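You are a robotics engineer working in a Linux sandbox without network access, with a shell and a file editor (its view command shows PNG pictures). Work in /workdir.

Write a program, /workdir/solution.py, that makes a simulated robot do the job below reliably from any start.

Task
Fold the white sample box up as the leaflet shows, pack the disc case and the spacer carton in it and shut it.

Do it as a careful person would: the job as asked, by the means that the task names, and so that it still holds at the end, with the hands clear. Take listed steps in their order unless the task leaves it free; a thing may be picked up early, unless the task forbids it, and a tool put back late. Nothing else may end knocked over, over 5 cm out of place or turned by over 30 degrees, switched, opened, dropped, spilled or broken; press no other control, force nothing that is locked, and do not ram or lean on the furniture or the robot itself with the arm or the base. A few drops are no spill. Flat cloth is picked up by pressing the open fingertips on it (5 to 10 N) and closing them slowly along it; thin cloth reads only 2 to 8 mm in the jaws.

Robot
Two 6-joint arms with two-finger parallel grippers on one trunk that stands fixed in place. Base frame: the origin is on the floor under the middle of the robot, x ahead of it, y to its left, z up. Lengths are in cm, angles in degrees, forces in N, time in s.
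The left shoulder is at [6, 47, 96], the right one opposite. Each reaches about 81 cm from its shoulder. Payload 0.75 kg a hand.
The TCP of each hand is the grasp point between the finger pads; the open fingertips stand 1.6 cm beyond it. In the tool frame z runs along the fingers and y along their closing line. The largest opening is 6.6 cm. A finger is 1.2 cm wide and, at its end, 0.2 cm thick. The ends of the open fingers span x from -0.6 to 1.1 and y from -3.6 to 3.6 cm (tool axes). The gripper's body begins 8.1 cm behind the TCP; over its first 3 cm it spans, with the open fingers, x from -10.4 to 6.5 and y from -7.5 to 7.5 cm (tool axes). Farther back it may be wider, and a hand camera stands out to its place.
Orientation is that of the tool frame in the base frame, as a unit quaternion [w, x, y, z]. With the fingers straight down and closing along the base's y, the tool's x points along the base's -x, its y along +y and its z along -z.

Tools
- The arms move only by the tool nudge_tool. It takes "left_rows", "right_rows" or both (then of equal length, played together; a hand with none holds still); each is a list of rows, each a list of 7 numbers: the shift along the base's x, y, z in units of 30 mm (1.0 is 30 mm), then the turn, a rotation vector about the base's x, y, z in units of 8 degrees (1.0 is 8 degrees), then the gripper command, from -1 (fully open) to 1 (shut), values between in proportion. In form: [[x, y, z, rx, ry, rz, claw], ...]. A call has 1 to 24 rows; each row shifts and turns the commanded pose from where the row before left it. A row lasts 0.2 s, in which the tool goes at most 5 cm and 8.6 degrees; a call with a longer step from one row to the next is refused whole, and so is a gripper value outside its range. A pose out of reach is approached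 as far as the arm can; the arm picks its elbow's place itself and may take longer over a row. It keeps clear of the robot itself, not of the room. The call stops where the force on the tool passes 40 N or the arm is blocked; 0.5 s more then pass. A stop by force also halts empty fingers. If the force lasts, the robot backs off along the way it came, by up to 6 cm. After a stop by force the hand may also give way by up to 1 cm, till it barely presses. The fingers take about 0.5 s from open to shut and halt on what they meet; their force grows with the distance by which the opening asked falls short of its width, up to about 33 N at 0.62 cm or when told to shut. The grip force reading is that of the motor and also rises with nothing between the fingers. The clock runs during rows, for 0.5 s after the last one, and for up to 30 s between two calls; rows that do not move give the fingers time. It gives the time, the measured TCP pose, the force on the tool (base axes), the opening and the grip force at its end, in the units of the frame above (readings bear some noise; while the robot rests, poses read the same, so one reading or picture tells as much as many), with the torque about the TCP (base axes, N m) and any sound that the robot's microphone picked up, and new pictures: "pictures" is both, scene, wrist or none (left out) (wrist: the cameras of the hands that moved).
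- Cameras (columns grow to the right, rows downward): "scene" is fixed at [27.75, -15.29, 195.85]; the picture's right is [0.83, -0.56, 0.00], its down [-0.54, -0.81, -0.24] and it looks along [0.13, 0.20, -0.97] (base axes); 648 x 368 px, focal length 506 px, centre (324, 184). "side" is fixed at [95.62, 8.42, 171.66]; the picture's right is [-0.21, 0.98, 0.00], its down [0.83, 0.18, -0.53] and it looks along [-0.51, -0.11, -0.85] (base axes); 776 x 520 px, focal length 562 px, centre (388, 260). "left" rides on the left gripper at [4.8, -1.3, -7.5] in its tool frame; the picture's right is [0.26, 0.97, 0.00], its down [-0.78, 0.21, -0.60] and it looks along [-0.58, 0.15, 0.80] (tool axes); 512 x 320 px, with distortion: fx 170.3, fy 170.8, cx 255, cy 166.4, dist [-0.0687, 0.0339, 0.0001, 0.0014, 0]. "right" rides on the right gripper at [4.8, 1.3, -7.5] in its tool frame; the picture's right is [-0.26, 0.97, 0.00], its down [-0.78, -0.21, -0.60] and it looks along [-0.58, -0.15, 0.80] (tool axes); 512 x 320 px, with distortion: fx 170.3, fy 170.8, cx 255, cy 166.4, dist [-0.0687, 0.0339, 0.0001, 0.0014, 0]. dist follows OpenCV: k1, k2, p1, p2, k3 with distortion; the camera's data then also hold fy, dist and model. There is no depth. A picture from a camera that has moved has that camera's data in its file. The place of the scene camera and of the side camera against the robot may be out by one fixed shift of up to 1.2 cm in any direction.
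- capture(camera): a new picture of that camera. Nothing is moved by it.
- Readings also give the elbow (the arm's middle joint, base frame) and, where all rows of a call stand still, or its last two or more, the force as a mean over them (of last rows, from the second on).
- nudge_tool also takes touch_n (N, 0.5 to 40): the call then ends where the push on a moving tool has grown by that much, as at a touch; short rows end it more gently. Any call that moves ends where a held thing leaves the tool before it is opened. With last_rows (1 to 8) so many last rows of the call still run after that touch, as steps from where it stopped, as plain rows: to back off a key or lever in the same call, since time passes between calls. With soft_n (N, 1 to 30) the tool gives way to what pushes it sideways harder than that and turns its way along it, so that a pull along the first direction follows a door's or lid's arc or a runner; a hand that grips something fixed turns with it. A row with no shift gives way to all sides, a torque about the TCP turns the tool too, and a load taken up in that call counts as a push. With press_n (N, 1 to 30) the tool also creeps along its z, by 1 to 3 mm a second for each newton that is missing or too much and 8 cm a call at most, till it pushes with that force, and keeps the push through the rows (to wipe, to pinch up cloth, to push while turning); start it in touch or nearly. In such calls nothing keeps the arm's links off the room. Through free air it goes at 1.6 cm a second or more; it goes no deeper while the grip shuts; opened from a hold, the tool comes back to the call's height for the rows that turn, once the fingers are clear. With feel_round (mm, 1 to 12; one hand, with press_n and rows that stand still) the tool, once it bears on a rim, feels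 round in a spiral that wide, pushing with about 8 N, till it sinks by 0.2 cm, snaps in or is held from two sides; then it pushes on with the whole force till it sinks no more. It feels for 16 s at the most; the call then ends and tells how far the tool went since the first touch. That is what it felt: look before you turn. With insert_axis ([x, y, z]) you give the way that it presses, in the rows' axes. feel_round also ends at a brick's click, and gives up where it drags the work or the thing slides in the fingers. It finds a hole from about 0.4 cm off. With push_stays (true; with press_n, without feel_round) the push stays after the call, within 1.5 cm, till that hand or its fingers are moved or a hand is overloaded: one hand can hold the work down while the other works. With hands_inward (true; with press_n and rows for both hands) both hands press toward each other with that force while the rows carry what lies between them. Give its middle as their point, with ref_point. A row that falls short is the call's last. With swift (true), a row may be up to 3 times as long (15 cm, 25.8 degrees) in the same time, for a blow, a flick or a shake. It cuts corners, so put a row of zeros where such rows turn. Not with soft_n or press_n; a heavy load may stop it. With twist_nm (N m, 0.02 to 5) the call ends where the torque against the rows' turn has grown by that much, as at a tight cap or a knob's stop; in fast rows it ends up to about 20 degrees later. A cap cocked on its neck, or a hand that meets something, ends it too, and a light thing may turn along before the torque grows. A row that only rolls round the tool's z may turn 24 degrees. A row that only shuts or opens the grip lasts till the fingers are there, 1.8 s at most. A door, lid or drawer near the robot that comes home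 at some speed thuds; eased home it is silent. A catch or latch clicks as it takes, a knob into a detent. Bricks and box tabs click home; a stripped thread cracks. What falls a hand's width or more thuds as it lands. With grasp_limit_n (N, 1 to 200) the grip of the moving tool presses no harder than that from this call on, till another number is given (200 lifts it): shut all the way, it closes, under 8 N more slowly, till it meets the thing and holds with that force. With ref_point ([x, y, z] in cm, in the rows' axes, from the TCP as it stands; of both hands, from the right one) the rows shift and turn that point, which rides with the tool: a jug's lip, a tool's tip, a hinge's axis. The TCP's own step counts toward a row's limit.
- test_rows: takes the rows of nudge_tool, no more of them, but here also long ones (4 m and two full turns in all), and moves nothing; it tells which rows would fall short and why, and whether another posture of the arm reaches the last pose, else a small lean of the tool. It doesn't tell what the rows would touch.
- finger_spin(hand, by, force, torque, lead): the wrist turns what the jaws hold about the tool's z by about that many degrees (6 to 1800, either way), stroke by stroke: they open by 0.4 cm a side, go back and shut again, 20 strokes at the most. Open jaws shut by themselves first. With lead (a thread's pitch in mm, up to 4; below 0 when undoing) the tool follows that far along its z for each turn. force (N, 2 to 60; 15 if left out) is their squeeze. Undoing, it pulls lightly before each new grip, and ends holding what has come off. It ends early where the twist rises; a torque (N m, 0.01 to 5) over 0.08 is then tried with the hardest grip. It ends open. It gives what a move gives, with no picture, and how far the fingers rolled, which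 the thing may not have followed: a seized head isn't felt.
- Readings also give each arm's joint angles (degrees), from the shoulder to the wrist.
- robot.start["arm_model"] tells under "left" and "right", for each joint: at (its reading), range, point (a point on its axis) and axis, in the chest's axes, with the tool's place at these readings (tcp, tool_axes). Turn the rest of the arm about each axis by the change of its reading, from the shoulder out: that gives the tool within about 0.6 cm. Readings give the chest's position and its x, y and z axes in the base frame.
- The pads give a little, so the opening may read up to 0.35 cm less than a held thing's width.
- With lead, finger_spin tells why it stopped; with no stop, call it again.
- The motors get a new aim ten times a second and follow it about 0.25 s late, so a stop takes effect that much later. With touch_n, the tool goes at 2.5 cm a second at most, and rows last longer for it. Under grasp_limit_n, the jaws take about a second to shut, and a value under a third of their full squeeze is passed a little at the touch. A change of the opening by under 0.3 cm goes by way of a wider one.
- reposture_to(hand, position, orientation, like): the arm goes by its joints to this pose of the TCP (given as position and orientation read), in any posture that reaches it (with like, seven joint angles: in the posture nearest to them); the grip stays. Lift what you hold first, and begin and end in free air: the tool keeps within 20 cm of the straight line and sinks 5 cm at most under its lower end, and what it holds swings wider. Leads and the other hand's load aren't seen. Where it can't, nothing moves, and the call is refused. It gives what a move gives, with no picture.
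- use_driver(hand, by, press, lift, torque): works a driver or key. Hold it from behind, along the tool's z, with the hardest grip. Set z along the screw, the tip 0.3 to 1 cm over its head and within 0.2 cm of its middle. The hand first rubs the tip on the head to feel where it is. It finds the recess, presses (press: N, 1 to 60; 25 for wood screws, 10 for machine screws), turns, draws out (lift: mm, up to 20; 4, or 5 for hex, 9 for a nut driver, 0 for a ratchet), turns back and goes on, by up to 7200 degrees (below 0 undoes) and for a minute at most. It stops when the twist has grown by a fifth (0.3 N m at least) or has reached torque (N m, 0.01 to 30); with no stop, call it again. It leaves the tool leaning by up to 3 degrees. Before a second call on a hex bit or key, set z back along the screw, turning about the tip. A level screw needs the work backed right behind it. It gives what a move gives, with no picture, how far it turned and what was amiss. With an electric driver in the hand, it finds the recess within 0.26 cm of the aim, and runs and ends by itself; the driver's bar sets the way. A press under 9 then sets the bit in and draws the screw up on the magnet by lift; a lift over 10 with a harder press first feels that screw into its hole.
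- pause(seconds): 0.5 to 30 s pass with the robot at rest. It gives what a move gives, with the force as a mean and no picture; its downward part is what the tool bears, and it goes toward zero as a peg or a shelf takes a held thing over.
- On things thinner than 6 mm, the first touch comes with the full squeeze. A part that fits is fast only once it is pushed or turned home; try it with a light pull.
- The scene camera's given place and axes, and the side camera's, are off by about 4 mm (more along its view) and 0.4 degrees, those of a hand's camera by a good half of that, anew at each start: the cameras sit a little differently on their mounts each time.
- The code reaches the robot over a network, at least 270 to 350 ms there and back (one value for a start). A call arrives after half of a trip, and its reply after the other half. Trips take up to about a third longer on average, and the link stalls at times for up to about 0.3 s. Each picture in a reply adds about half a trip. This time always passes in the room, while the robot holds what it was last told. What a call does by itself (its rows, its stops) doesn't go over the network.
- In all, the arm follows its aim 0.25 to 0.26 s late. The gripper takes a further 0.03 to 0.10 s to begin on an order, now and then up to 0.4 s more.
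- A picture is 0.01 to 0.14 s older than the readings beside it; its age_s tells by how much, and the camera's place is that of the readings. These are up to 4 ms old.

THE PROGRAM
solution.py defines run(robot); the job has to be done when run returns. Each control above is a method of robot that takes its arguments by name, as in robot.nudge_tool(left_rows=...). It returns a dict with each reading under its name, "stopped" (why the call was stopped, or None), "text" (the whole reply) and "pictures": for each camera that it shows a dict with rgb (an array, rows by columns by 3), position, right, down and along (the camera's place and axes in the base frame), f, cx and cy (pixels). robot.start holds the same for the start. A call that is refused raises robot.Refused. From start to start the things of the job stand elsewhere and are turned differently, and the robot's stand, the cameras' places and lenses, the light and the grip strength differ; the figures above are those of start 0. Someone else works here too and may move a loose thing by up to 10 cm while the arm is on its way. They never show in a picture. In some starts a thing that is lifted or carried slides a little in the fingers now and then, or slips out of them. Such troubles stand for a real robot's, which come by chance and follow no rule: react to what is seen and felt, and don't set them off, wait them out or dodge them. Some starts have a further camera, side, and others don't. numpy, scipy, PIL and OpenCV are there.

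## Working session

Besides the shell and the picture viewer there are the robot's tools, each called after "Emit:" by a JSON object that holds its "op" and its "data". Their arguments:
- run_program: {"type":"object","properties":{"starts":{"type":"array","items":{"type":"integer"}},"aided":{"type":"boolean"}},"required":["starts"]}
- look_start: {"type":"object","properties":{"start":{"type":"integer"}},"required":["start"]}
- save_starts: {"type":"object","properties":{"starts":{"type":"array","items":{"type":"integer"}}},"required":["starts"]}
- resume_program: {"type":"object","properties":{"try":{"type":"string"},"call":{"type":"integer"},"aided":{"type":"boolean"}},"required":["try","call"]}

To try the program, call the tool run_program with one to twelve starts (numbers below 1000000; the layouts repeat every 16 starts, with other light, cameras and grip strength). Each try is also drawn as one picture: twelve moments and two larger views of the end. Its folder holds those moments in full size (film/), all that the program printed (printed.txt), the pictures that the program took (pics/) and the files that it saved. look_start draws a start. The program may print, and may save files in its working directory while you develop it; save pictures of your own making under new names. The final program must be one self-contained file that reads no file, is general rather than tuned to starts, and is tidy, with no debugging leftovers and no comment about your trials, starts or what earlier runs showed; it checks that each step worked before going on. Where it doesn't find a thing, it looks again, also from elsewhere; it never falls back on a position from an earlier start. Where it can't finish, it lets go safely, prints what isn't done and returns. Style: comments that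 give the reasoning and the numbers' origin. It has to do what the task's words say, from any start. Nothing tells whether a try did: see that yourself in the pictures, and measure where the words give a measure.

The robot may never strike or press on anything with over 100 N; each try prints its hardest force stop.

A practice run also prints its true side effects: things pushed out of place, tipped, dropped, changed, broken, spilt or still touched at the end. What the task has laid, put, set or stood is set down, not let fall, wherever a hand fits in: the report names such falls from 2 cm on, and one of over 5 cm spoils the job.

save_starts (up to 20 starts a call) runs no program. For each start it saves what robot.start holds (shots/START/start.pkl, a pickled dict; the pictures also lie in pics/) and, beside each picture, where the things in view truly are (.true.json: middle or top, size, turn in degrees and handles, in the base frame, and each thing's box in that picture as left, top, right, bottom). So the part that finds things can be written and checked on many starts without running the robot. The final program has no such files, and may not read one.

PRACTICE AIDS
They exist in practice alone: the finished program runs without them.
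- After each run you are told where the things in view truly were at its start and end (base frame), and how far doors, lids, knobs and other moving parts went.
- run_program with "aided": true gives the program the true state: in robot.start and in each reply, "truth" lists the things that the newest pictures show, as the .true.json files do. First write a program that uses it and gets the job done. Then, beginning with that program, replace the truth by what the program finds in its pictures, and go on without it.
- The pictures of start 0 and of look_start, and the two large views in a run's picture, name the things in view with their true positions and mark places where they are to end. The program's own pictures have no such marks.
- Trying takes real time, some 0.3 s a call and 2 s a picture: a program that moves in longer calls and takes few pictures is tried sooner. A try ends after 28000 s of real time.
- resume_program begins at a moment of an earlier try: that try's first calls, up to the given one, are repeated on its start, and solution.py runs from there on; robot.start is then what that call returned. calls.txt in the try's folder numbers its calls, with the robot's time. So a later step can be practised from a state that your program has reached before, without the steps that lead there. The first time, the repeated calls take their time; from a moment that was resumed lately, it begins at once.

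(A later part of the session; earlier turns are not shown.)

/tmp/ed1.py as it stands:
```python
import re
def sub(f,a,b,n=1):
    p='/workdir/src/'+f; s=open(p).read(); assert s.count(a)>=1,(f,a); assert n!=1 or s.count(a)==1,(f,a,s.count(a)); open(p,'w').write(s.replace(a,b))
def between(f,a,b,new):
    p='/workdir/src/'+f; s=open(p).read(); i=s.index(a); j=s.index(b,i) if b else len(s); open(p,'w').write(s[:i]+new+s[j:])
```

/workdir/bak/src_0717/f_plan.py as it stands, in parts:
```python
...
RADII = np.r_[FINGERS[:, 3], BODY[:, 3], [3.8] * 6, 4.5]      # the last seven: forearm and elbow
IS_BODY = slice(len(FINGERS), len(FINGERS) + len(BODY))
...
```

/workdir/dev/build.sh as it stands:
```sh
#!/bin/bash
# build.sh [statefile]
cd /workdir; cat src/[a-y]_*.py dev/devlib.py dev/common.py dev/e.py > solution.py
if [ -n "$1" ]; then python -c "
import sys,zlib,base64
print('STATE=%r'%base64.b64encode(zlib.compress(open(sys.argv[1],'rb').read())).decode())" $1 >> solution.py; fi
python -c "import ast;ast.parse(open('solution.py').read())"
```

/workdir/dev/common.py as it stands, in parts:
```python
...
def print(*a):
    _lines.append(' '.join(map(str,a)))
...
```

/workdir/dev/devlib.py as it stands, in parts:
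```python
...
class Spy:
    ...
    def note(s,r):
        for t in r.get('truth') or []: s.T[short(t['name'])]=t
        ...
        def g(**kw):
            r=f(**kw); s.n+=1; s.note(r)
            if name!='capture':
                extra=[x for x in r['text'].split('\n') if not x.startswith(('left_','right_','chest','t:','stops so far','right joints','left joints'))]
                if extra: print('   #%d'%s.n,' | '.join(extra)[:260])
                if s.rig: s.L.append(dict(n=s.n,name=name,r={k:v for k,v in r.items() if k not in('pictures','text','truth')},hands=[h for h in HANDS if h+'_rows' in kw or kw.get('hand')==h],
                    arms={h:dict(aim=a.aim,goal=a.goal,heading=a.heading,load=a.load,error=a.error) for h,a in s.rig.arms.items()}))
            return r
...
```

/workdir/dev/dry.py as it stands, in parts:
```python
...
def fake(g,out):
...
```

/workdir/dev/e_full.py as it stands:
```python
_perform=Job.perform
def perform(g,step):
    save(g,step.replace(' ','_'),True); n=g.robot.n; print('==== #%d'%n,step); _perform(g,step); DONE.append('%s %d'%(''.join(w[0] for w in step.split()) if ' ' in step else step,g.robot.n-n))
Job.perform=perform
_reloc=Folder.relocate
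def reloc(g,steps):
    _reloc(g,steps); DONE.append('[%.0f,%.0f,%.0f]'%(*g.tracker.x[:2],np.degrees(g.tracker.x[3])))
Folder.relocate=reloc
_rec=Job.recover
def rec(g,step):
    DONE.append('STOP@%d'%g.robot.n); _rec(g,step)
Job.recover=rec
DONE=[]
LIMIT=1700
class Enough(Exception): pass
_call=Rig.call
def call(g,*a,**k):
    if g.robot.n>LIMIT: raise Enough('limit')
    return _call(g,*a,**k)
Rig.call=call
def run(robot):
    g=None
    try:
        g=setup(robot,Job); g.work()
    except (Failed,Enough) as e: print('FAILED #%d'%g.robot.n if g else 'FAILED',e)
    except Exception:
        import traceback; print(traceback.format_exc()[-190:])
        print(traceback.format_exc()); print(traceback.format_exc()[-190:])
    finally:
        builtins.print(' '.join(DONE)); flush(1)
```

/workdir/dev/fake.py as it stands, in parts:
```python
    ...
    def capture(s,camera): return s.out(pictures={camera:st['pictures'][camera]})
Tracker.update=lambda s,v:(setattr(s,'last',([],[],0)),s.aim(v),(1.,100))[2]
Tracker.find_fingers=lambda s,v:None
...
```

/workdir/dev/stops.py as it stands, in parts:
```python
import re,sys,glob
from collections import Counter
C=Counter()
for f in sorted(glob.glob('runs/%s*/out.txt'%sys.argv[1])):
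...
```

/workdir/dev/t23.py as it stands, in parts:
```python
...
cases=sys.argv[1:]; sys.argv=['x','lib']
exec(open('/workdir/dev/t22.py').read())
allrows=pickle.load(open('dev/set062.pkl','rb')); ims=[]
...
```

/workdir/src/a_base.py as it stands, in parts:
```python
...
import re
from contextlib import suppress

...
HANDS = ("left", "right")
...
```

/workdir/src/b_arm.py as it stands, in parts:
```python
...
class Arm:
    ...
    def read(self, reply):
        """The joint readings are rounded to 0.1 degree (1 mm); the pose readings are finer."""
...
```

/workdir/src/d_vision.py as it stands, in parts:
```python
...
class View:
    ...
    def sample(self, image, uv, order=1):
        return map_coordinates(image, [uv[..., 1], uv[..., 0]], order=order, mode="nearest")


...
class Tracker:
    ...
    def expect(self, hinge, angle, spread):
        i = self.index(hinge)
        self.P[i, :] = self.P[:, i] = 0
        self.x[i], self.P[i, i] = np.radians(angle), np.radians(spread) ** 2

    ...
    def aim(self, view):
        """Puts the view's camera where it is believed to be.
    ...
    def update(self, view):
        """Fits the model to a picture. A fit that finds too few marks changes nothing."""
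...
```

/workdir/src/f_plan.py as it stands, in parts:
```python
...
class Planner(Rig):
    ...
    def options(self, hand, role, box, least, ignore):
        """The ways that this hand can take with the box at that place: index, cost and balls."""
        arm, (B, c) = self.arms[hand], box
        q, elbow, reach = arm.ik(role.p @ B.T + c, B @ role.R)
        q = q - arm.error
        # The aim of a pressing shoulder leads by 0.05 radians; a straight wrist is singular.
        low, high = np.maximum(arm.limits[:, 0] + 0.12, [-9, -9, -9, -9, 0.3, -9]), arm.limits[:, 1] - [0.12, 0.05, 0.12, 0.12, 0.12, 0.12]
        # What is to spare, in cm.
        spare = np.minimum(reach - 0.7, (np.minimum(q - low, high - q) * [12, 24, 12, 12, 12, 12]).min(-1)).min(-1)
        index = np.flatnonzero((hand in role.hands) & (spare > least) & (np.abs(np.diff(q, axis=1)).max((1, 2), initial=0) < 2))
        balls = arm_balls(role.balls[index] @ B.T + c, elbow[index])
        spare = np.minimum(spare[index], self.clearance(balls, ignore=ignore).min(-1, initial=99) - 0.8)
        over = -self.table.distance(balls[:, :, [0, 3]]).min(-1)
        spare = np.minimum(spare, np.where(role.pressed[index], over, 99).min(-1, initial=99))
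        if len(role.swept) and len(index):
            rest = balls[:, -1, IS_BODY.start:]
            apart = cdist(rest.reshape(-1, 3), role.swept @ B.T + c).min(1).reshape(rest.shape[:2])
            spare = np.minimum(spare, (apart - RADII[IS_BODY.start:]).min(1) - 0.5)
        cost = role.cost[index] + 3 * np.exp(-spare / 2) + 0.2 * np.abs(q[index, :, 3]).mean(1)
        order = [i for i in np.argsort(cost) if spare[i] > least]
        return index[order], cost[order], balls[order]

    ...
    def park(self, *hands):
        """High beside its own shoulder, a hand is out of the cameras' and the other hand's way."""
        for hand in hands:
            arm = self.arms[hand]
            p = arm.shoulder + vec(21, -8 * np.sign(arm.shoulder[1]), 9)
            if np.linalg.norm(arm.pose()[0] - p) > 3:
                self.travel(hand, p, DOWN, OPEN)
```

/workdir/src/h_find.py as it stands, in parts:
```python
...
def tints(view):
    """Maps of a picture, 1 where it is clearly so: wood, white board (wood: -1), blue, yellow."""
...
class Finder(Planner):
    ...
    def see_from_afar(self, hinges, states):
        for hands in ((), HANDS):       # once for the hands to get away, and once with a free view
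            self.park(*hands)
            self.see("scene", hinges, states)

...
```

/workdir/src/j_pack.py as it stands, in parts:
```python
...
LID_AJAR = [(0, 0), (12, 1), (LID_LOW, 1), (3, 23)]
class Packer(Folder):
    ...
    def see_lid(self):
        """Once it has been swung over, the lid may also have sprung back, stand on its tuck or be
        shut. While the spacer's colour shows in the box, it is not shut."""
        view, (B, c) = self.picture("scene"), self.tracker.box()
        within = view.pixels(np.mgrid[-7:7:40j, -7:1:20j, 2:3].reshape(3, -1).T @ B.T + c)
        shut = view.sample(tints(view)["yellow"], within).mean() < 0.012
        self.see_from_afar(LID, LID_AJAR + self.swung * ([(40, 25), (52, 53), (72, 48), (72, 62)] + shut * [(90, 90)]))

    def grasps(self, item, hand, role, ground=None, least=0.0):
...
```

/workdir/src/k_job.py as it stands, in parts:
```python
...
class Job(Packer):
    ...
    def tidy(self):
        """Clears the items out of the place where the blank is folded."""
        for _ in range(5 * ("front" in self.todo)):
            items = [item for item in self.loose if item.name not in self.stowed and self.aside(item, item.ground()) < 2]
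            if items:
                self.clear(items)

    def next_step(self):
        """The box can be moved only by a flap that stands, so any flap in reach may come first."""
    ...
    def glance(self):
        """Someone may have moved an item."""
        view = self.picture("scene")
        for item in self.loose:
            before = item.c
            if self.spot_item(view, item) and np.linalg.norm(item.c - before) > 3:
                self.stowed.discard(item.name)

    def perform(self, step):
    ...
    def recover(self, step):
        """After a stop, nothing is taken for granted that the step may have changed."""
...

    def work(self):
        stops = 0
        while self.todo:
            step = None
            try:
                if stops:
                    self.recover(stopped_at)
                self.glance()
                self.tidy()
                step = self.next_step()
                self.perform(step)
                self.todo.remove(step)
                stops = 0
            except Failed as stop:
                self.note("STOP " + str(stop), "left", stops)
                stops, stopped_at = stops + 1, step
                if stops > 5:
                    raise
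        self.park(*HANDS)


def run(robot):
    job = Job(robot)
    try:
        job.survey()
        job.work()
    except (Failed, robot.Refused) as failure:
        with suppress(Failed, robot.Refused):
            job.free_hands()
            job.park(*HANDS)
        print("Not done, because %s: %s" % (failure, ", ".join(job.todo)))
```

```bash
cd /workdir; cat > /tmp/e3.py <<'EOF'
exec(open('/tmp/ed1.py').read())
between('k_job.py','''    def work(self):''','''def run(''','''    def work(self):
        step, stopped, stops = None, False, Counter()
        while self.todo:
            try:
                if stopped:
                    self.recover(step)
                step, stopped = None, False
                self.glance()
                self.tidy()
                step = self.next_step()
                self.perform(step)
                self.todo.remove(step)
            except Failed as stop:
                self.note("STOP " + str(stop), "left", stops[step])
                stops[step] += 1
                stopped = True
                if stops[step] > 7:
                    raise
        self.park(*HANDS)


''')
sub('a_base.py','from contextlib','from collections import Counter\nfrom contextlib')
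EOF
python3 /tmp/e3.py; sed -n 1,25p src/a_base.py
python3 - <<'EOF'
s=open('/workdir/dev/fake.py').read()
s=s.replace("Tracker.update=lambda s,v:(setattr(s,'last',([],[],0)),s.aim(v),(1.,100))[2]","Tracker.update=lambda s,v:(s.__dict__.update(last=([],[],0),share=1.,count=100,merit=50),s.aim(v))\nFinder.see=lambda g,c,H,S:[g.tracker.expect(h,a,1) for h,a in zip(H,((88,92) if g.swung else (26,1)) if H==LID else S[1])]")
open('/workdir/dev/fake.py','w').write(s)
s=open('/workdir/dev/t22.py').read(); print(s)
EOF
cp dev/e_full.py dev/e.py; dev/build.sh; (time python3 dev/fake.py 5 | tail -4) 2>&1 | cut -c1-400; python3 dev/dry.py all 0 1 2 3 4 5 6 7 > /tmp/d1.txt & python3 dev/dry.py all 8 9 10 11 12 13 14 15 > /tmp/d2.txt; wait; cat /tmp/d1.txt /tmp/d2.txt
```

```text
"""Folds the white sample box, packs the disc case and the spacer carton, and shuts the lid.

Units are cm, N and degrees, except for joint angles and filter states (radians).
"""
import re
from collections import Counter
from contextlib import suppress

import cv2
import numpy as np
from scipy.ndimage import binary_dilation, binary_erosion, gaussian_filter1d, map_coordinates, maximum_filter1d
from scipy.spatial.distance import cdist
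from scipy.spatial.transform import Rotation

EX, EY, EZ = np.eye(3)
HANDS = ("left", "right")


class Failed(Exception):
    """A step that could not be done; its text is printed at the end."""


class Stopped(Failed):
    """The robot ended a move by itself."""

# t22.py tag part nparts [srcdir]: re-measures the logged pictures
import sys
H=open('/workdir/dev/head.py').read()
if len(sys.argv)>4: H=H.replace('/workdir/src',sys.argv[4])
exec(H)
rows=pickle.load(open('dev/set062.pkl','rb')); out=[]
# all hard ones, a third of the rest
rows=[r for i,r in enumerate(rows) if (i%4==0 or any(abs(s-t)>3 or a in('inner',) for a,g,s,t in r['G'])) and not(r['run'].endswith(('137','140')) and any(a=='front' for a,*_ in r['G']) and i%3) and not (r['run'].endswith(('134','132')) and i%3)]
def prior(r):
    g=load_state('%s/state_%d.pkl'%(r['run'],r['n']),Job); T=g.tracker; rng=np.random.default_rng(r['n']); A={k:t['now'] for k,t in g.T.items() if 'now' in t}
    for k,a in A.items():
        if k in HINGES and abs(T.angles()[k]-a)>2.5: T.expect(k,a,1.5)
    b=g.T['box']; T.x[:2]=vec(*b['centre'][:2])+rng.normal(0,.25,2); T.x[3]=np.radians(b['yaw']+rng.normal(0,.7)); T.P[[0,1,3],:]=0; T.P[:,[0,1,3]]=0; T.disturb(.7,2)
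    G={a:(gs,6 if gs>70 else 10) for a,gs,s,t in r['G']}
    for a,(gs,sd) in G.items(): T.expect(a,gs,sd)
    return g,T,A,G,b
if __name__=='__main__' and sys.argv[1]!='lib':
  for r in rows[int(sys.argv[2])::int(sys.argv[3])]:
    g,T,A,G,b=prior(r); sf=None
    if r['scene']: v=load_view(r['scene']); T.hide(v); sf=T.update(v)
    v=load_view(r['pic']); T.hide(v); T.scan(v,G); x,P=T.x.copy(),T.P.copy(); fit=T.update(v); T.x,T.P=x,P
    S=T.angles(); out.append(dict(r,fit=fit,sf=sf,err={a:S[a]-A[a]+(S['top']-A.get('top',0) if a=='inner' else 0) for a in G if a in A},off=T.x[:2]-b['centre'][:2],yaw=np.degrees(T.x[3])-b['yaw']))
  pickle.dump(out,open('/tmp/t22_%s_%s.pkl'%(sys.argv[1],sys.argv[2]),'wb'))

  File "<string>", line 2286, in shut
  File "<string>", line 2124, in see_lid
TypeError: can't multiply sequence by non-int of type 'numpy.bool'


real	0m21.814s
user	0m21.770s
sys	0m0.156s
0: <disc r (26, 0, 0)->63,-18,75 a3> [left side: l 40,9,36 n2] [right back ear: r 44,-1,8 n3] [front: r 40,5,29 n2] [left wing: r 48,3,29 n4] <disc r (30, 0, 0)> [spacer carton: l 46,5,22 n2] <spac l (30, 0, 0)> 8s
1: <disc r (-26, 0, 0)->63,-30,15 a7> [left back ear: r 41,-8,16 n6] [front: r 37,-2,23 n2] [left wing: r 35,-10,-12 n3] <disc r (-10, 0, 0)> <rake spac r 1 46> <rake spac r 1 38> <rake spac r 0 38> <rake spac r 0 25> <spac r (0, 0, 0)> [lid: r 35,-8,-12 n1] 13s
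2: <disc r (-26, 0, 0)->67,-28,30 a7> <spac l (-26, 2, -10)->35,50,150 a10> [left back ear: l 40,-1,17 n6] [front: r 42,-1,17 n2] [left wing: r 44,-3,10 n4] <disc r (18, 0, 0)> [spacer carton: r 42,1,10 n2] <spac l (-25, 0, 0)> 19s
3: <disc r (-26, 2, 0)->67,-20,15 a4> [left back ear: l 45,-4,2 n12] <disc r (25, 0, 0)> <rake spac l 1 38> <spac l (-38, 3.8, 10)->63,16,120 a2> [spacer carton: r 43,-0,2 n2] <spac l (25, 0, 0)> 7s
4: <spac r (14, 0, 0)->61,-32,0 a8> [left back ear: r 40,-4,23 n6] [front: l 36,-2,23 n2] [left wing: r 34,-12,-12 n3] <disc l (-26, 0, 10)->63,12,150 a0> [disc case: r 36,-10,-12 n2] <disc l (-25, 0, 0)> <spac r (0, 0, 0)> 16s
5: [left side: l 40,-1,6 n7] [front: l 40,-1,-1 n6] <disc r (18, 0, 0)> <spac r (-10, 0, 0)> 11s
6: <disc r (26, 0, 0)->67,-28,60 a8> <spac r (-26, 3.8, 10)->65,-16,15 a3> [left side: l 39,12,51 n2] [right back ear: r 41,-8,16 n5] [front: r 37,2,30 n1] [left wing: r 49,-2,44 n2] [back: l 35,-2,9 n2] <disc r (-25, 0, 0)> <spac r (-25, 0, 0)> 18s
7: <disc r (14, 0, 10)->67,-24,45 a6> <spac l (26, 0, 0)->29,66,75 a25> [left back ear: l 40,0,10 n6] [front: r 44,-2,17 n2] [left wing: r 46,-2,17 n4] <disc r (18, 0, 0)> [spacer carton: r 46,2,10 n2] <spac l (25, 0, 0)> 27s
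8: [left side: l 39,-2,12 n8] [front: r 41,-2,-2 n5] <disc r (10, 0, 0)> <spac r (0, 0, 0)> 10s
9: [inner: l 42,2,42 n3] [tuck: r 48,2,28 n5] <disc r (30, 0, 0)> <spac r (-25, 0, 0)> 12s
10: <disc r (26, 0, 0)->67,-28,60 a8> [left back ear: l 40,0,15 n6] [front: r 44,-2,15 n2] <disc r (18, 0, 0)> <rake spac r 1 38> <rake spac r 0 46> <spac r (26, 2, 10)->63,-16,0 a1> <spac r (18, 0, 0)> 13s
11: <disc r (0, 0, 0)->37,-32,0 a8> [inner: r 39,-1,-7 n8] <disc r (10, 0, 0)> <spac r (0, 0, 0)> 2s
12: [left side: r 42,-3,-5 n13] <disc r (18, 0, 0)> <spac r (0, 0, 0)> 4s
13: [right side: l 39,-1,-4 n12] <disc r (10, 0, 0)> <spac r (0, 0, 0)> 3s
14: <disc r (26, 0, 10)->25,-32,0 a8> [right back ear: r 43,-4,6 n11] <disc r (18, 0, 0)> <spac r (0, 0, 0)> 5s
15: <disc r (26, 0, 0)->67,-20,0 a5> <spac r (-26, 0, 0)->59,-30,15 a6> [left back ear: r 40,-0,17 n6] [front: r 42,-2,17 n2] [left wing: l 38,-8,-4 n4] <disc r (-25, 0, 0)> <spac r (-10, 0, 0)> 17s
```

```bash
cd /workdir; python3 - <<'EOF'
exec(open('/tmp/ed1.py').read())
sub('j_pack.py','''        shut = view.sample(tints(view)["yellow"], within).mean() < 0.012
        self.see_from_afar(LID, LID_AJAR + self.swung * ([(40, 25), (52, 53), (72, 48), (72, 62)] + shut * [(90, 90)]))
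''','''        states = [(40, 25), (52, 53), (72, 48), (72, 62)] + [(90, 90)] * int(view.sample(tints(view)["yellow"], within).mean() < 0.012)
        self.see_from_afar(LID, LID_AJAR + states * self.swung)
''')
sub('f_plan.py','(apart - RADII[IS_BODY.start:]).min(1) - 0.5)','(apart - RADII[IS_BODY.start:]).min(1) - 1)')
EOF
dev/build.sh; (python3 dev/fake.py 5 | tail -2 | cut -c1-400) & python3 dev/fake.py 3 | tail -2 | cut -c1-400; wait;  python3 dev/dry.py all 0 1 2 3 4 5 6 7 > /tmp/d1.txt & python3 dev/dry.py all 8 9 10 11 12 13 14 15 > /tmp/d2.txt; wait; cat /tmp/d1.txt /tmp/d2.txt | grep -c FAIL
```

```text
rs 44 [40,-1,6] ls 53 lbe 15 rbe 17 lfe 17 rfe 15 inner 45 raise 15 [40,-1,-1] front 52 tuck 34 lw 34 rw 34 back 16 dc 17 sc 16 lid 30
   #513 heard click
ls 45 rs 44 [41,-2,16] lbe 23 rbe 17 lfe 17 rfe 15 inner 45 raise 14 front 44 tuck 34 [43,-2,9] lw 44 rw 34 back 16 dc 19 [41,-0,9] sc 47 lid 29
   #582 heard click
0
```

Emit:
{"op": "run_program", "data": {"starts": [141,142,143,144,145,146,147,148,149,150,151,152], "aided": true}}

```text
start 141: the program ran to its end; ended at 3728 s after 1704 calls; force stops 5, the hardest at 41 N; side effects: none; picture: runs/066_start141/film.png
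truly, at the start (base frame, cm): white sample box middle [47.1, 4.7, 74.1], turned 3.0 degrees; disc case middle [39.6, -33.0, 75.1], turned -32.0 degrees; white sample box inside top [47.1, 4.9, 74.3], turned 3.0 degrees; spacer carton middle [52.2, -33.0, 75.1], turned 98.0 degrees; white sample box left side middle [35.4, 4.2, 74.1], turned to 0.0 degrees (shut 90.0, open 0.0); white sample box left front ear middle [36.0, -7.6, 74.1], turned to -0.0 degrees (shut 90.0, open 0.0); white sample box left back ear middle [34.9, 15.8, 74.1], turned to 0.0 degrees (shut 90.0, open 0.0); white sample box front wall middle [47.7, -7.0, 74.1], turned to -0.0 degrees (shut 90.0, open 0.0); white sample box back wall middle [46.6, 16.4, 74.1], turned to -0.0 degrees (shut 90.0, open 0.0); white sample box wall top middle [47.8, -9.9, 74.1], turned to -0.0 degrees (shut 90.0, open 0.0); white sample box inner wall middle [47.9, -12.7, 74.1], turned to -0.0 degrees (shut 90.0, open 0.0); white sample box right side middle [58.8, 5.2, 74.1], turned to 0.0 degrees (shut 90.0, open 0.0); white sample box left lid wing middle [35.4, 27.5, 74.1], turned to 0.0 degrees (shut 90.0, open 0.0); white sample box right front ear middle [59.3, -6.5, 74.1], turned to -0.0 degrees (shut 90.0, open 0.0); white sample box lid middle [46.1, 27.6, 74.1], turned to 0.0 degrees (shut 90.0, open 0.0); white sample box right back ear middle [58.3, 16.9, 74.1], turned to 0.0 degrees (shut 90.0, open 0.0)
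truly, at the end (base frame, cm): white sample box middle [34.9, -16.3, 74.1], turned -18.0 degrees; disc case middle [36.6, -12.9, 75.4], turned 167.0 degrees; white sample box inside top [35.0, -16.2, 74.3], turned -18.0 degrees; spacer carton middle [34.4, -19.0, 75.4], turned 161.0 degrees; white sample box right side middle [43.6, -19.2, 76.7], turned to 90.0 degrees (shut 90.0, open 0.0); white sample box wall top middle [32.1, -24.7, 79.3], turned to 77.2 degrees (shut 90.0, open 0.0); white sample box right back ear middle [43.6, -10.0, 76.7], turned to 91.8 degrees (shut 90.0, open 0.0); white sample box inner wall middle [32.3, -24.4, 76.9], turned to 101.8 degrees (shut 90.0, open 0.0); white sample box right lid wing middle [48.2, -3.4, 84.7], turned to 95.0 degrees (shut 90.0, open 0.0); white sample box left back ear middle [31.7, -5.9, 76.8], turned to 88.2 degrees (shut 90.0, open 0.0); white sample box left side middle [26.2, -13.4, 76.7], turned to 88.6 degrees (shut 90.0, open 0.0); white sample box back wall middle [38.5, -5.3, 75.0], turned to 19.3 degrees (shut 90.0, open 0.0); white sample box lid middle [40.6, 0.8, 83.5], turned to 42.6 degrees (shut 90.0, open 0.0); white sample box lid flap middle [41.3, 3.1, 92.5], turned to 78.4 degrees (shut 90.0, open 0.0); white sample box left lid wing middle [31.7, 2.1, 84.7], turned to 85.7 degrees (shut 90.0, open 0.0); leaflet middle [76.5, -6.3, 87.3], turned -87.0 degrees
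truly, parts that move: white sample box left side turns from 90 (shut) to 0 (open) degrees: 0 at the start, 0 to 162.1 on the way, 88.6 at the end; white sample box left front ear turns from 90 (shut) to 0 (open) degrees: -0 at the start, -77.3 to 154.8 on the way, 89.6 at the end; white sample box left back ear turns from 90 (shut) to 0 (open) degrees: 0 at the start, -77.6 to 152.1 on the way, 88.2 at the end; white sample box front wall turns from 90 (shut) to 0 (open) degrees: -0 at the start, -0.2 to 90.6 on the way, 89.6 at the end; white sample box back wall turns from 90 (shut) to 0 (open) degrees: -0 at the start, -1.3 to 45.5 on the way, 19.3 at the end; white sample box wall top turns from 90 (shut) to 0 (open) degrees: -0 at the start, -0.4 to 90.3 on the way, 77.2 at the end; white sample box inner wall turns from 90 (shut) to 0 (open) degrees: -0 at the start, -0.1 to 155.1 on the way, 101.8 at the end; white sample box right side turns from 90 (shut) to 0 (open) degrees: 0 at the start, 0 to 155.8 on the way, 90 at the end
tuck 137 [42,-3,-4] ls 160 [40,-2,-3] rs 293 lbe 21 rbe 24 lfe 21 rfe 30 inner 117 raise 16 front 64 lw 104 rw 92 STOP@1155 lbe 21 rbe 23 back 23 STOP@1257 STOP@1298 STOP@1352 STOP@1407 STOP@1459 STOP@1507 dc 33 sc 31 STOP@1627 STOP@1654
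FAILED #1701 limit

start 142: the program ran to its end; ended at 2851 s after 1335 calls; force stops 2, the hardest at 41 N; side effects: none; picture: runs/066_start142/film.png
truly, at the start (base frame, cm): white sample box middle [41.3, 2.4, 74.1], turned 34.0 degrees; disc case middle [25.4, -27.9, 75.1], turned -103.0 degrees; white sample box inside top [41.2, 2.6, 74.3], turned 34.0 degrees; spacer carton middle [41.2, -35.6, 75.1], turned -22.0 degrees; white sample box left front ear middle [38.0, -13.8, 74.1], turned to -0.0 degrees (shut 90.0, open 0.0); white sample box left side middle [31.5, -4.1, 74.1], turned to 0.0 degrees (shut 90.0, open 0.0); white sample box left back ear middle [25.1, 5.7, 74.1], turned to 0.0 degrees (shut 90.0, open 0.0); white sample box back wall middle [34.8, 12.2, 74.1], turned to -0.0 degrees (shut 90.0, open 0.0); white sample box inner wall middle [50.9, -12.1, 74.1], turned to -0.0 degrees (shut 90.0, open 0.0); white sample box wall top middle [49.4, -9.7, 74.1], turned to -0.0 degrees (shut 90.0, open 0.0); white sample box front wall middle [47.8, -7.3, 74.1], turned to -0.0 degrees (shut 90.0, open 0.0); white sample box left lid wing middle [19.5, 15.9, 74.1], turned to 0.0 degrees (shut 90.0, open 0.0); white sample box lid middle [28.6, 21.5, 74.1], turned to 0.0 degrees (shut 90.0, open 0.0); white sample box right back ear middle [44.5, 18.6, 74.1], turned to 0.0 degrees (shut 90.0, open 0.0); white sample box right side middle [51.0, 8.9, 74.1], turned to 0.0 degrees (shut 90.0, open 0.0); white sample box right lid wing middle [37.3, 27.7, 74.1], turned to 0.0 degrees (shut 90.0, open 0.0)
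truly, at the end (base frame, cm): white sample box middle [39.8, -10.2, 74.1], turned -13.0 degrees; disc case middle [40.3, -6.5, 75.4], turned -13.0 degrees; white sample box inside top [39.9, -10.1, 74.3], turned -13.0 degrees; spacer carton middle [39.0, -12.9, 75.4], turned 167.0 degrees; white sample box wall top middle [37.9, -18.9, 79.3], turned to 88.2 degrees (shut 90.0, open 0.0); white sample box left front ear middle [31.8, -17.5, 76.7], turned to 89.6 degrees (shut 90.0, open 0.0); white sample box front wall middle [37.8, -19.2, 76.7], turned to 89.4 degrees (shut 90.0, open 0.0); white sample box inner wall middle [38.0, -18.5, 76.8], turned to 91.0 degrees (shut 90.0, open 0.0); white sample box right front ear middle [44.0, -20.2, 76.7], turned to 89.6 degrees (shut 90.0, open 0.0); white sample box lid flap middle [41.5, -2.8, 95.1], turned to 85.8 degrees (shut 90.0, open 0.0); white sample box left side middle [30.9, -8.2, 76.7], turned to 89.2 degrees (shut 90.0, open 0.0); white sample box left lid wing middle [33.2, 0.5, 86.7], turned to 85.2 degrees (shut 90.0, open 0.0)
truly, parts that move: white sample box left front ear turns from 90 (shut) to 0 (open) degrees: -0 at the start, -73.2 to 153.8 on the way, 89.6 at the end; white sample box left side turns from 90 (shut) to 0 (open) degrees: 0 at the start, 0 to 161.1 on the way, 89.2 at the end; white sample box left back ear turns from 90 (shut) to 0 (open) degrees: 0 at the start, -73.6 to 149.1 on the way, 86.6 at the end; white sample box back wall turns from 90 (shut) to 0 (open) degrees: -0 at the start, -1.8 to 90.5 on the way, 54.3 at the end; white sample box inner wall turns from 90 (shut) to 0 (open) degrees: -0 at the start, -0 to 154.9 on the way, 91 at the end; white sample box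 wall top turns from 90 (shut) to 0 (open) degrees: -0 at the start, -0.6 to 93.5 on the way, 88.2 at the end; white sample box front wall turns from 90 (shut) to 0 (open) degrees: -0 at the start, -0.3 to 90.6 on the way, 89.4 at the end; white sample box left lid wing turns from 90 (shut) to 0 (open) degrees: 0 at the start, 0 to 154.9 on the way, 85.2 at the end
ls 240 rs 126 lbe 26 [42,-3,0] rbe 43 lfe 25 rfe 21 [42,-2,1] [38,-1,-5] inner 212 raise 19 front 64 tuck 100 lw 68 rw 98 back 21 dc 30 sc 30 STOP@1252 STOP@1292 lid 38
   #1335 seen 98 88 0.6 gap 6.59 g0 F [-0.  1.  1.] miss [-0.25  0.21  0.3 ] LFE=90 LS=89 LBE=87 back=54 inner=91 top=88 front=89 LW=85 lid=48 RBE=87 RS=89 RW=85 tuck=86 RFE=90 box 39.8 -10.2 0

start 143: the program ran to its end; ended at 3680 s after 1701 calls; force stops 0; side effects: none; picture: runs/066_start143/film.png
truly, at the start (base frame, cm): white sample box middle [30.5, 13.6, 74.1], turned 59.0 degrees; disc case middle [48.2, -5.1, 75.1], turned -160.0 degrees; white sample box inside top [30.4, 13.6, 74.3], turned 59.0 degrees; spacer carton middle [58.5, -9.1, 75.1], turned -130.0 degrees; white sample box right side middle [36.6, 23.6, 74.1], turned to 0.0 degrees (shut 90.0, open 0.0); white sample box left front ear middle [34.5, -2.5, 74.1], turned to -0.0 degrees (shut 90.0, open 0.0); white sample box right front ear middle [46.6, 17.5, 74.1], turned to -0.0 degrees (shut 90.0, open 0.0); white sample box front wall middle [40.5, 7.5, 74.1], turned to -0.0 degrees (shut 90.0, open 0.0); white sample box wall top middle [43.0, 6.0, 74.1], turned to -0.0 degrees (shut 90.0, open 0.0); white sample box inner wall middle [45.4, 4.5, 74.1], turned to -0.0 degrees (shut 90.0, open 0.0); white sample box left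 side middle [24.4, 3.5, 74.1], turned to 0.0 degrees (shut 90.0, open 0.0); white sample box right back ear middle [26.6, 29.6, 74.1], turned to 0.0 degrees (shut 90.0, open 0.0); white sample box back wall middle [20.5, 19.6, 74.1], turned to -0.0 degrees (shut 90.0, open 0.0); leaflet middle [54.9, 40.6, 87.3], turned -53.0 degrees; white sample box right lid wing middle [16.2, 34.8, 74.1], turned to 0.0 degrees (shut 90.0, open 0.0); white sample box lid middle [10.9, 25.5, 74.1], turned to 0.0 degrees (shut 90.0, open 0.0)
truly, at the end (base frame, cm): white sample box middle [35.7, 24.3, 74.1], turned 55.0 degrees; disc case middle [60.2, -27.3, 75.1], turned -165.0 degrees; white sample box inside top [35.6, 24.4, 74.3], turned 55.0 degrees; spacer carton middle [64.3, -14.9, 75.1], turned -134.0 degrees; white sample box right side middle [42.5, 33.9, 74.2], turned to 0.2 degrees (shut 90.0, open 0.0); white sample box right back ear middle [32.9, 40.6, 74.2], turned to 0.6 degrees (shut 90.0, open 0.0); white sample box back wall middle [26.1, 31.1, 74.2], turned to 0.1 degrees (shut 90.0, open 0.0); white sample box right front ear middle [52.1, 27.2, 74.2], turned to 0.2 degrees (shut 90.0, open 0.0); leaflet middle [55.8, 41.6, 87.3], turned -50.0 degrees; white sample box front wall middle [45.3, 17.6, 74.2], turned to 0.5 degrees (shut 90.0, open 0.0); white sample box right lid wing middle [22.9, 46.5, 74.2], turned to 0.1 degrees (shut 90.0, open 0.0); white sample box left side middle [30.7, 17.1, 76.7], turned to 96.6 degrees (shut 90.0, open 0.0); white sample box wall top middle [47.7, 15.9, 74.2], turned to -0.1 degrees (shut 90.0, open 0.0); white sample box lid middle [17.0, 37.5, 74.2], turned to -0.1 degrees (shut 90.0, open 0.0); white sample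 box left back ear middle [20.6, 21.8, 76.9], turned to -43.5 degrees (shut 90.0, open 0.0); white sample box inner wall middle [50.0, 14.3, 74.2], turned to -0.1 degrees (shut 90.0, open 0.0)
truly, parts that move: white sample box right side turns from 90 (shut) to 0 (open) degrees: 0 at the start, 0 to 3.2 on the way, 0.2 at the end; white sample box left front ear turns from 90 (shut) to 0 (open) degrees: -0 at the start, -77.6 to 0.3 on the way, -43.2 at the end; white sample box right front ear turns from 90 (shut) to 0 (open) degrees: -0 at the start, -0.2 to 0.9 on the way, 0.2 at the end; white sample box front wall turns from 90 (shut) to 0 (open) degrees: -0 at the start, -0 to 0.6 on the way, 0.5 at the end; white sample box wall top turns from 90 (shut) to 0 (open) degrees: -0 at the start, -0.1 to -0 on the way, -0.1 at the end; white sample box inner wall turns from 90 (shut) to 0 (open) degrees: -0 at the start, -0.1 to -0 on the way, -0.1 at the end; white sample box left side turns from 90 (shut) to 0 (open) degrees: 0 at the start, 0 to 162.2 on the way, 96.6 at the end; white sample box right back ear turns from 90 (shut) to 0 (open) degrees: 0 at the start, 0 to 0.7 on the way, 0.6 at the end
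STOP@425 STOP@759 STOP@1085 STOP@1423 ls 252
FAILED #1701 limit

start 144: the program ran to its end; ended at 3457 s after 1701 calls; force stops 20, the hardest at 70 N; side effects: none; picture: runs/066_start144/film.png
truly, at the start (base frame, cm): white sample box middle [33.7, 9.0, 74.1], turned 36.0 degrees; disc case middle [61.1, -11.1, 75.1], turned -116.0 degrees; white sample box inside top [33.6, 9.1, 74.3], turned 36.0 degrees; spacer carton middle [65.5, 12.3, 75.1], turned -20.0 degrees; white sample box left front ear middle [31.2, -7.4, 74.1], turned to -0.0 degrees (shut 90.0, open 0.0); white sample box inner wall middle [44.0, -5.1, 74.1], turned to -0.0 degrees (shut 90.0, open 0.0); white sample box wall top middle [42.3, -2.8, 74.1], turned to -0.0 degrees (shut 90.0, open 0.0); white sample box front wall middle [40.6, -0.5, 74.1], turned to -0.0 degrees (shut 90.0, open 0.0); white sample box right back ear middle [36.2, 25.3, 74.1], turned to 0.0 degrees (shut 90.0, open 0.0); white sample box back wall middle [26.7, 18.4, 74.1], turned to -0.0 degrees (shut 90.0, open 0.0); white sample box right side middle [43.1, 15.9, 74.1], turned to 0.0 degrees (shut 90.0, open 0.0); white sample box right lid wing middle [28.5, 34.0, 74.1], turned to 0.0 degrees (shut 90.0, open 0.0); white sample box left side middle [24.2, 2.0, 74.1], turned to 0.0 degrees (shut 90.0, open 0.0); white sample box lid middle [20.1, 27.5, 74.1], turned to 0.0 degrees (shut 90.0, open 0.0); white sample box right front ear middle [50.1, 6.4, 74.1], turned to -0.0 degrees (shut 90.0, open 0.0); white sample box left back ear middle [17.3, 11.5, 74.1], turned to 0.0 degrees (shut 90.0, open 0.0)
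truly, at the end (base frame, cm): white sample box middle [45.2, -11.2, 74.1], turned -3.0 degrees; disc case middle [45.5, -7.7, 75.4], turned 179.0 degrees; white sample box inside top [45.2, -11.0, 74.3], turned -3.0 degrees; spacer carton middle [45.6, -13.8, 75.4], turned -3.0 degrees; white sample box lid flap middle [46.2, 8.9, 93.5], turned to 76.7 degrees (shut 90.0, open 0.0); leaflet middle [51.7, 46.5, 87.3], turned -38.0 degrees; white sample box lid middle [46.1, 6.4, 84.5], turned to 30.1 degrees (shut 90.0, open 0.0); white sample box right lid wing middle [54.4, 4.4, 85.7], turned to 99.1 degrees (shut 90.0, open 0.0); white sample box left lid wing middle [37.1, 5.3, 85.7], turned to 84.4 degrees (shut 90.0, open 0.0); white sample box wall top middle [44.8, -20.0, 79.3], turned to 86.8 degrees (shut 90.0, open 0.0); white sample box front wall middle [44.7, -20.3, 76.7], turned to 89.4 degrees (shut 90.0, open 0.0); white sample box inner wall middle [44.8, -19.6, 76.8], turned to 92.4 degrees (shut 90.0, open 0.0); white sample box back wall middle [45.8, 0.2, 75.5], turned to 31.6 degrees (shut 90.0, open 0.0); white sample box left side middle [36.0, -10.7, 76.7], turned to 89.0 degrees (shut 90.0, open 0.0); white sample box right front ear middle [51.0, -20.3, 76.7], turned to 89.6 degrees (shut 90.0, open 0.0); white sample box right back ear middle [52.0, -2.5, 76.7], turned to 86.7 degrees (shut 90.0, open 0.0)
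truly, parts that move: white sample box left front ear turns from 90 (shut) to 0 (open) degrees: -0 at the start, -71.4 to 157.4 on the way, 89.6 at the end; white sample box inner wall turns from 90 (shut) to 0 (open) degrees: -0 at the start, -0.1 to 155 on the way, 92.4 at the end; white sample box wall top turns from 90 (shut) to 0 (open) degrees: -0 at the start, -0.3 to 93.9 on the way, 86.8 at the end; white sample box front wall turns from 90 (shut) to 0 (open) degrees: -0 at the start, -0.4 to 90.6 on the way, 89.4 at the end; white sample box right back ear turns from 90 (shut) to 0 (open) degrees: 0 at the start, -76.7 to 152.3 on the way, 86.7 at the end; white sample box back wall turns from 90 (shut) to 0 (open) degrees: -0 at the start, -2.1 to 72 on the way, 31.6 at the end; white sample box right side turns from 90 (shut) to 0 (open) degrees: 0 at the start, 0 to 161.9 on the way, 89.7 at the end; white sample box right lid wing turns from 90 (shut) to 0 (open) degrees: 0 at the start, 0 to 166.2 on the way, 99.1 at the end
rs 160 [43,-2,10] ls 185 lbe 24 rbe 33 lfe 23 rfe 31 inner 178 raise 20 [37,3,24] front 67 STOP@1163 tuck 66 [43,-4,7] lw 100 rw 93 back 20 dc 33 STOP@1494 [43,-1,7] sc 75 STOP@1596 STOP@1634 STOP@1684
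FAILED #1701 limit

start 145: the program ran to its end; ended at 3429 s after 1701 calls; force stops 0; side effects: none; picture: runs/066_start145/film.png
truly, at the start (base frame, cm): white sample box middle [37.0, 10.0, 74.1], turned 51.0 degrees; disc case middle [58.3, -10.4, 75.1], turned 51.0 degrees; white sample box inside top [36.9, 10.1, 74.3], turned 51.0 degrees; spacer carton middle [68.9, -15.9, 75.1], turned 115.0 degrees; white sample box right back ear middle [35.2, 26.5, 74.1], turned to 0.0 degrees (shut 90.0, open 0.0); white sample box right side middle [44.3, 19.2, 74.1], turned to 0.0 degrees (shut 90.0, open 0.0); white sample box back wall middle [27.9, 17.4, 74.1], turned to -0.0 degrees (shut 90.0, open 0.0); leaflet middle [58.6, 31.6, 87.3], turned -43.0 degrees; white sample box right lid wing middle [25.6, 32.9, 74.1], turned to 0.0 degrees (shut 90.0, open 0.0); white sample box lid middle [19.1, 24.4, 74.1], turned to 0.0 degrees (shut 90.0, open 0.0); white sample box right front ear middle [53.5, 11.8, 74.1], turned to -0.0 degrees (shut 90.0, open 0.0); white sample box left back ear middle [20.6, 8.2, 74.1], turned to 0.0 degrees (shut 90.0, open 0.0); white sample box front wall middle [46.1, 2.7, 74.1], turned to -0.0 degrees (shut 90.0, open 0.0); white sample box left side middle [29.7, 0.9, 74.1], turned to 0.0 degrees (shut 90.0, open 0.0); white sample box wall top middle [48.4, 0.9, 74.1], turned to -0.0 degrees (shut 90.0, open 0.0); white sample box left lid wing middle [12.2, 16.3, 74.1], turned to 0.0 degrees (shut 90.0, open 0.0)
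truly, at the end (base frame, cm): white sample box middle [35.9, 13.5, 74.1], turned 44.0 degrees; disc case middle [61.2, -31.8, 75.1], turned 0.0 degrees; white sample box inside top [35.8, 13.6, 74.3], turned 44.0 degrees; spacer carton middle [68.9, -15.9, 75.1], turned 115.0 degrees; white sample box left front ear middle [35.7, -3.1, 74.2], turned to 0.1 degrees (shut 90.0, open 0.0); white sample box left side middle [27.5, 5.3, 74.2], turned to 0.9 degrees (shut 90.0, open 0.0); white sample box front wall middle [44.1, 5.1, 74.2], turned to 0.1 degrees (shut 90.0, open 0.0); white sample box wall top middle [46.1, 3.0, 74.2], turned to -0.0 degrees (shut 90.0, open 0.0); white sample box inner wall middle [48.1, 1.0, 74.2], turned to -0.0 degrees (shut 90.0, open 0.0); white sample box left back ear middle [19.4, 13.7, 74.2], turned to 0.4 degrees (shut 90.0, open 0.0); white sample box back wall middle [27.7, 21.9, 74.2], turned to 0.0 degrees (shut 90.0, open 0.0); white sample box right front ear middle [52.5, 13.2, 74.2], turned to 0.1 degrees (shut 90.0, open 0.0); white sample box right side middle [44.3, 21.6, 74.2], turned to 0.0 degrees (shut 90.0, open 0.0); white sample box left lid wing middle [12.0, 22.7, 74.2], turned to 0.1 degrees (shut 90.0, open 0.0); white sample box right back ear middle [36.2, 30.0, 74.2], turned to 0.2 degrees (shut 90.0, open 0.0); white sample box lid middle [19.9, 29.9, 74.2], turned to -0.0 degrees (shut 90.0, open 0.0)
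truly, parts that move: white sample box right back ear turns from 90 (shut) to 0 (open) degrees: 0 at the start, 0 to 0.2 on the way, 0.2 at the end; white sample box right side turns from 90 (shut) to 0 (open) degrees: 0 at the start, 0 to 0.1 on the way, 0 at the end; white sample box back wall turns from 90 (shut) to 0 (open) degrees: -0 at the start, -0 to 0.1 on the way, 0 at the end; white sample box right lid wing turns from 90 (shut) to 0 (open) degrees: 0 at the start, 0 to 0 on the way, -0 at the end; white sample box lid turns from 90 (shut) to 0 (open) degrees: 0 at the start, -0.2 to 0 on the way, -0 at the end; white sample box right front ear turns from 90 (shut) to 0 (open) degrees: -0 at the start, -0 to 0.1 on the way, 0.1 at the end; white sample box left back ear turns from 90 (shut) to 0 (open) degrees: 0 at the start, 0 to 0.4 on the way, 0.4 at the end; white sample box front wall turns from 90 (shut) to 0 (open) degrees: -0 at the start, -0 to 0.1 on the way, 0.1 at the end
STOP@412 STOP@763 STOP@1196
FAILED #1701 limit

start 146: the program ran to its end; ended at 2993 s after 1385 calls; force stops 7, the hardest at 53 N; side effects: none; picture: runs/066_start146/film.png
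truly, at the start (base frame, cm): white sample box middle [38.5, 22.9, 74.1], turned 52.0 degrees; disc case middle [60.9, -16.0, 75.1], turned -143.0 degrees; white sample box inside top [38.4, 23.0, 74.3], turned 52.0 degrees; spacer carton middle [50.0, -6.8, 75.1], turned -16.0 degrees; white sample box back wall middle [29.3, 30.1, 74.1], turned to -0.0 degrees (shut 90.0, open 0.0); white sample box left front ear middle [40.5, 6.5, 74.1], turned to -0.0 degrees (shut 90.0, open 0.0); white sample box left side middle [31.3, 13.7, 74.1], turned to 0.0 degrees (shut 90.0, open 0.0); white sample box left back ear middle [22.1, 20.9, 74.1], turned to 0.0 degrees (shut 90.0, open 0.0); white sample box right side middle [45.7, 32.1, 74.1], turned to 0.0 degrees (shut 90.0, open 0.0); white sample box right back ear middle [36.5, 39.3, 74.1], turned to 0.0 degrees (shut 90.0, open 0.0); white sample box front wall middle [47.7, 15.7, 74.1], turned to -0.0 degrees (shut 90.0, open 0.0); white sample box lid middle [20.4, 37.1, 74.1], turned to 0.0 degrees (shut 90.0, open 0.0); white sample box wall top middle [50.0, 13.9, 74.1], turned to -0.0 degrees (shut 90.0, open 0.0); white sample box left lid wing middle [13.6, 28.8, 74.1], turned to 0.0 degrees (shut 90.0, open 0.0); white sample box right lid wing middle [26.8, 45.7, 74.1], turned to 0.0 degrees (shut 90.0, open 0.0); white sample box right front ear middle [55.0, 24.9, 74.1], turned to -0.0 degrees (shut 90.0, open 0.0)
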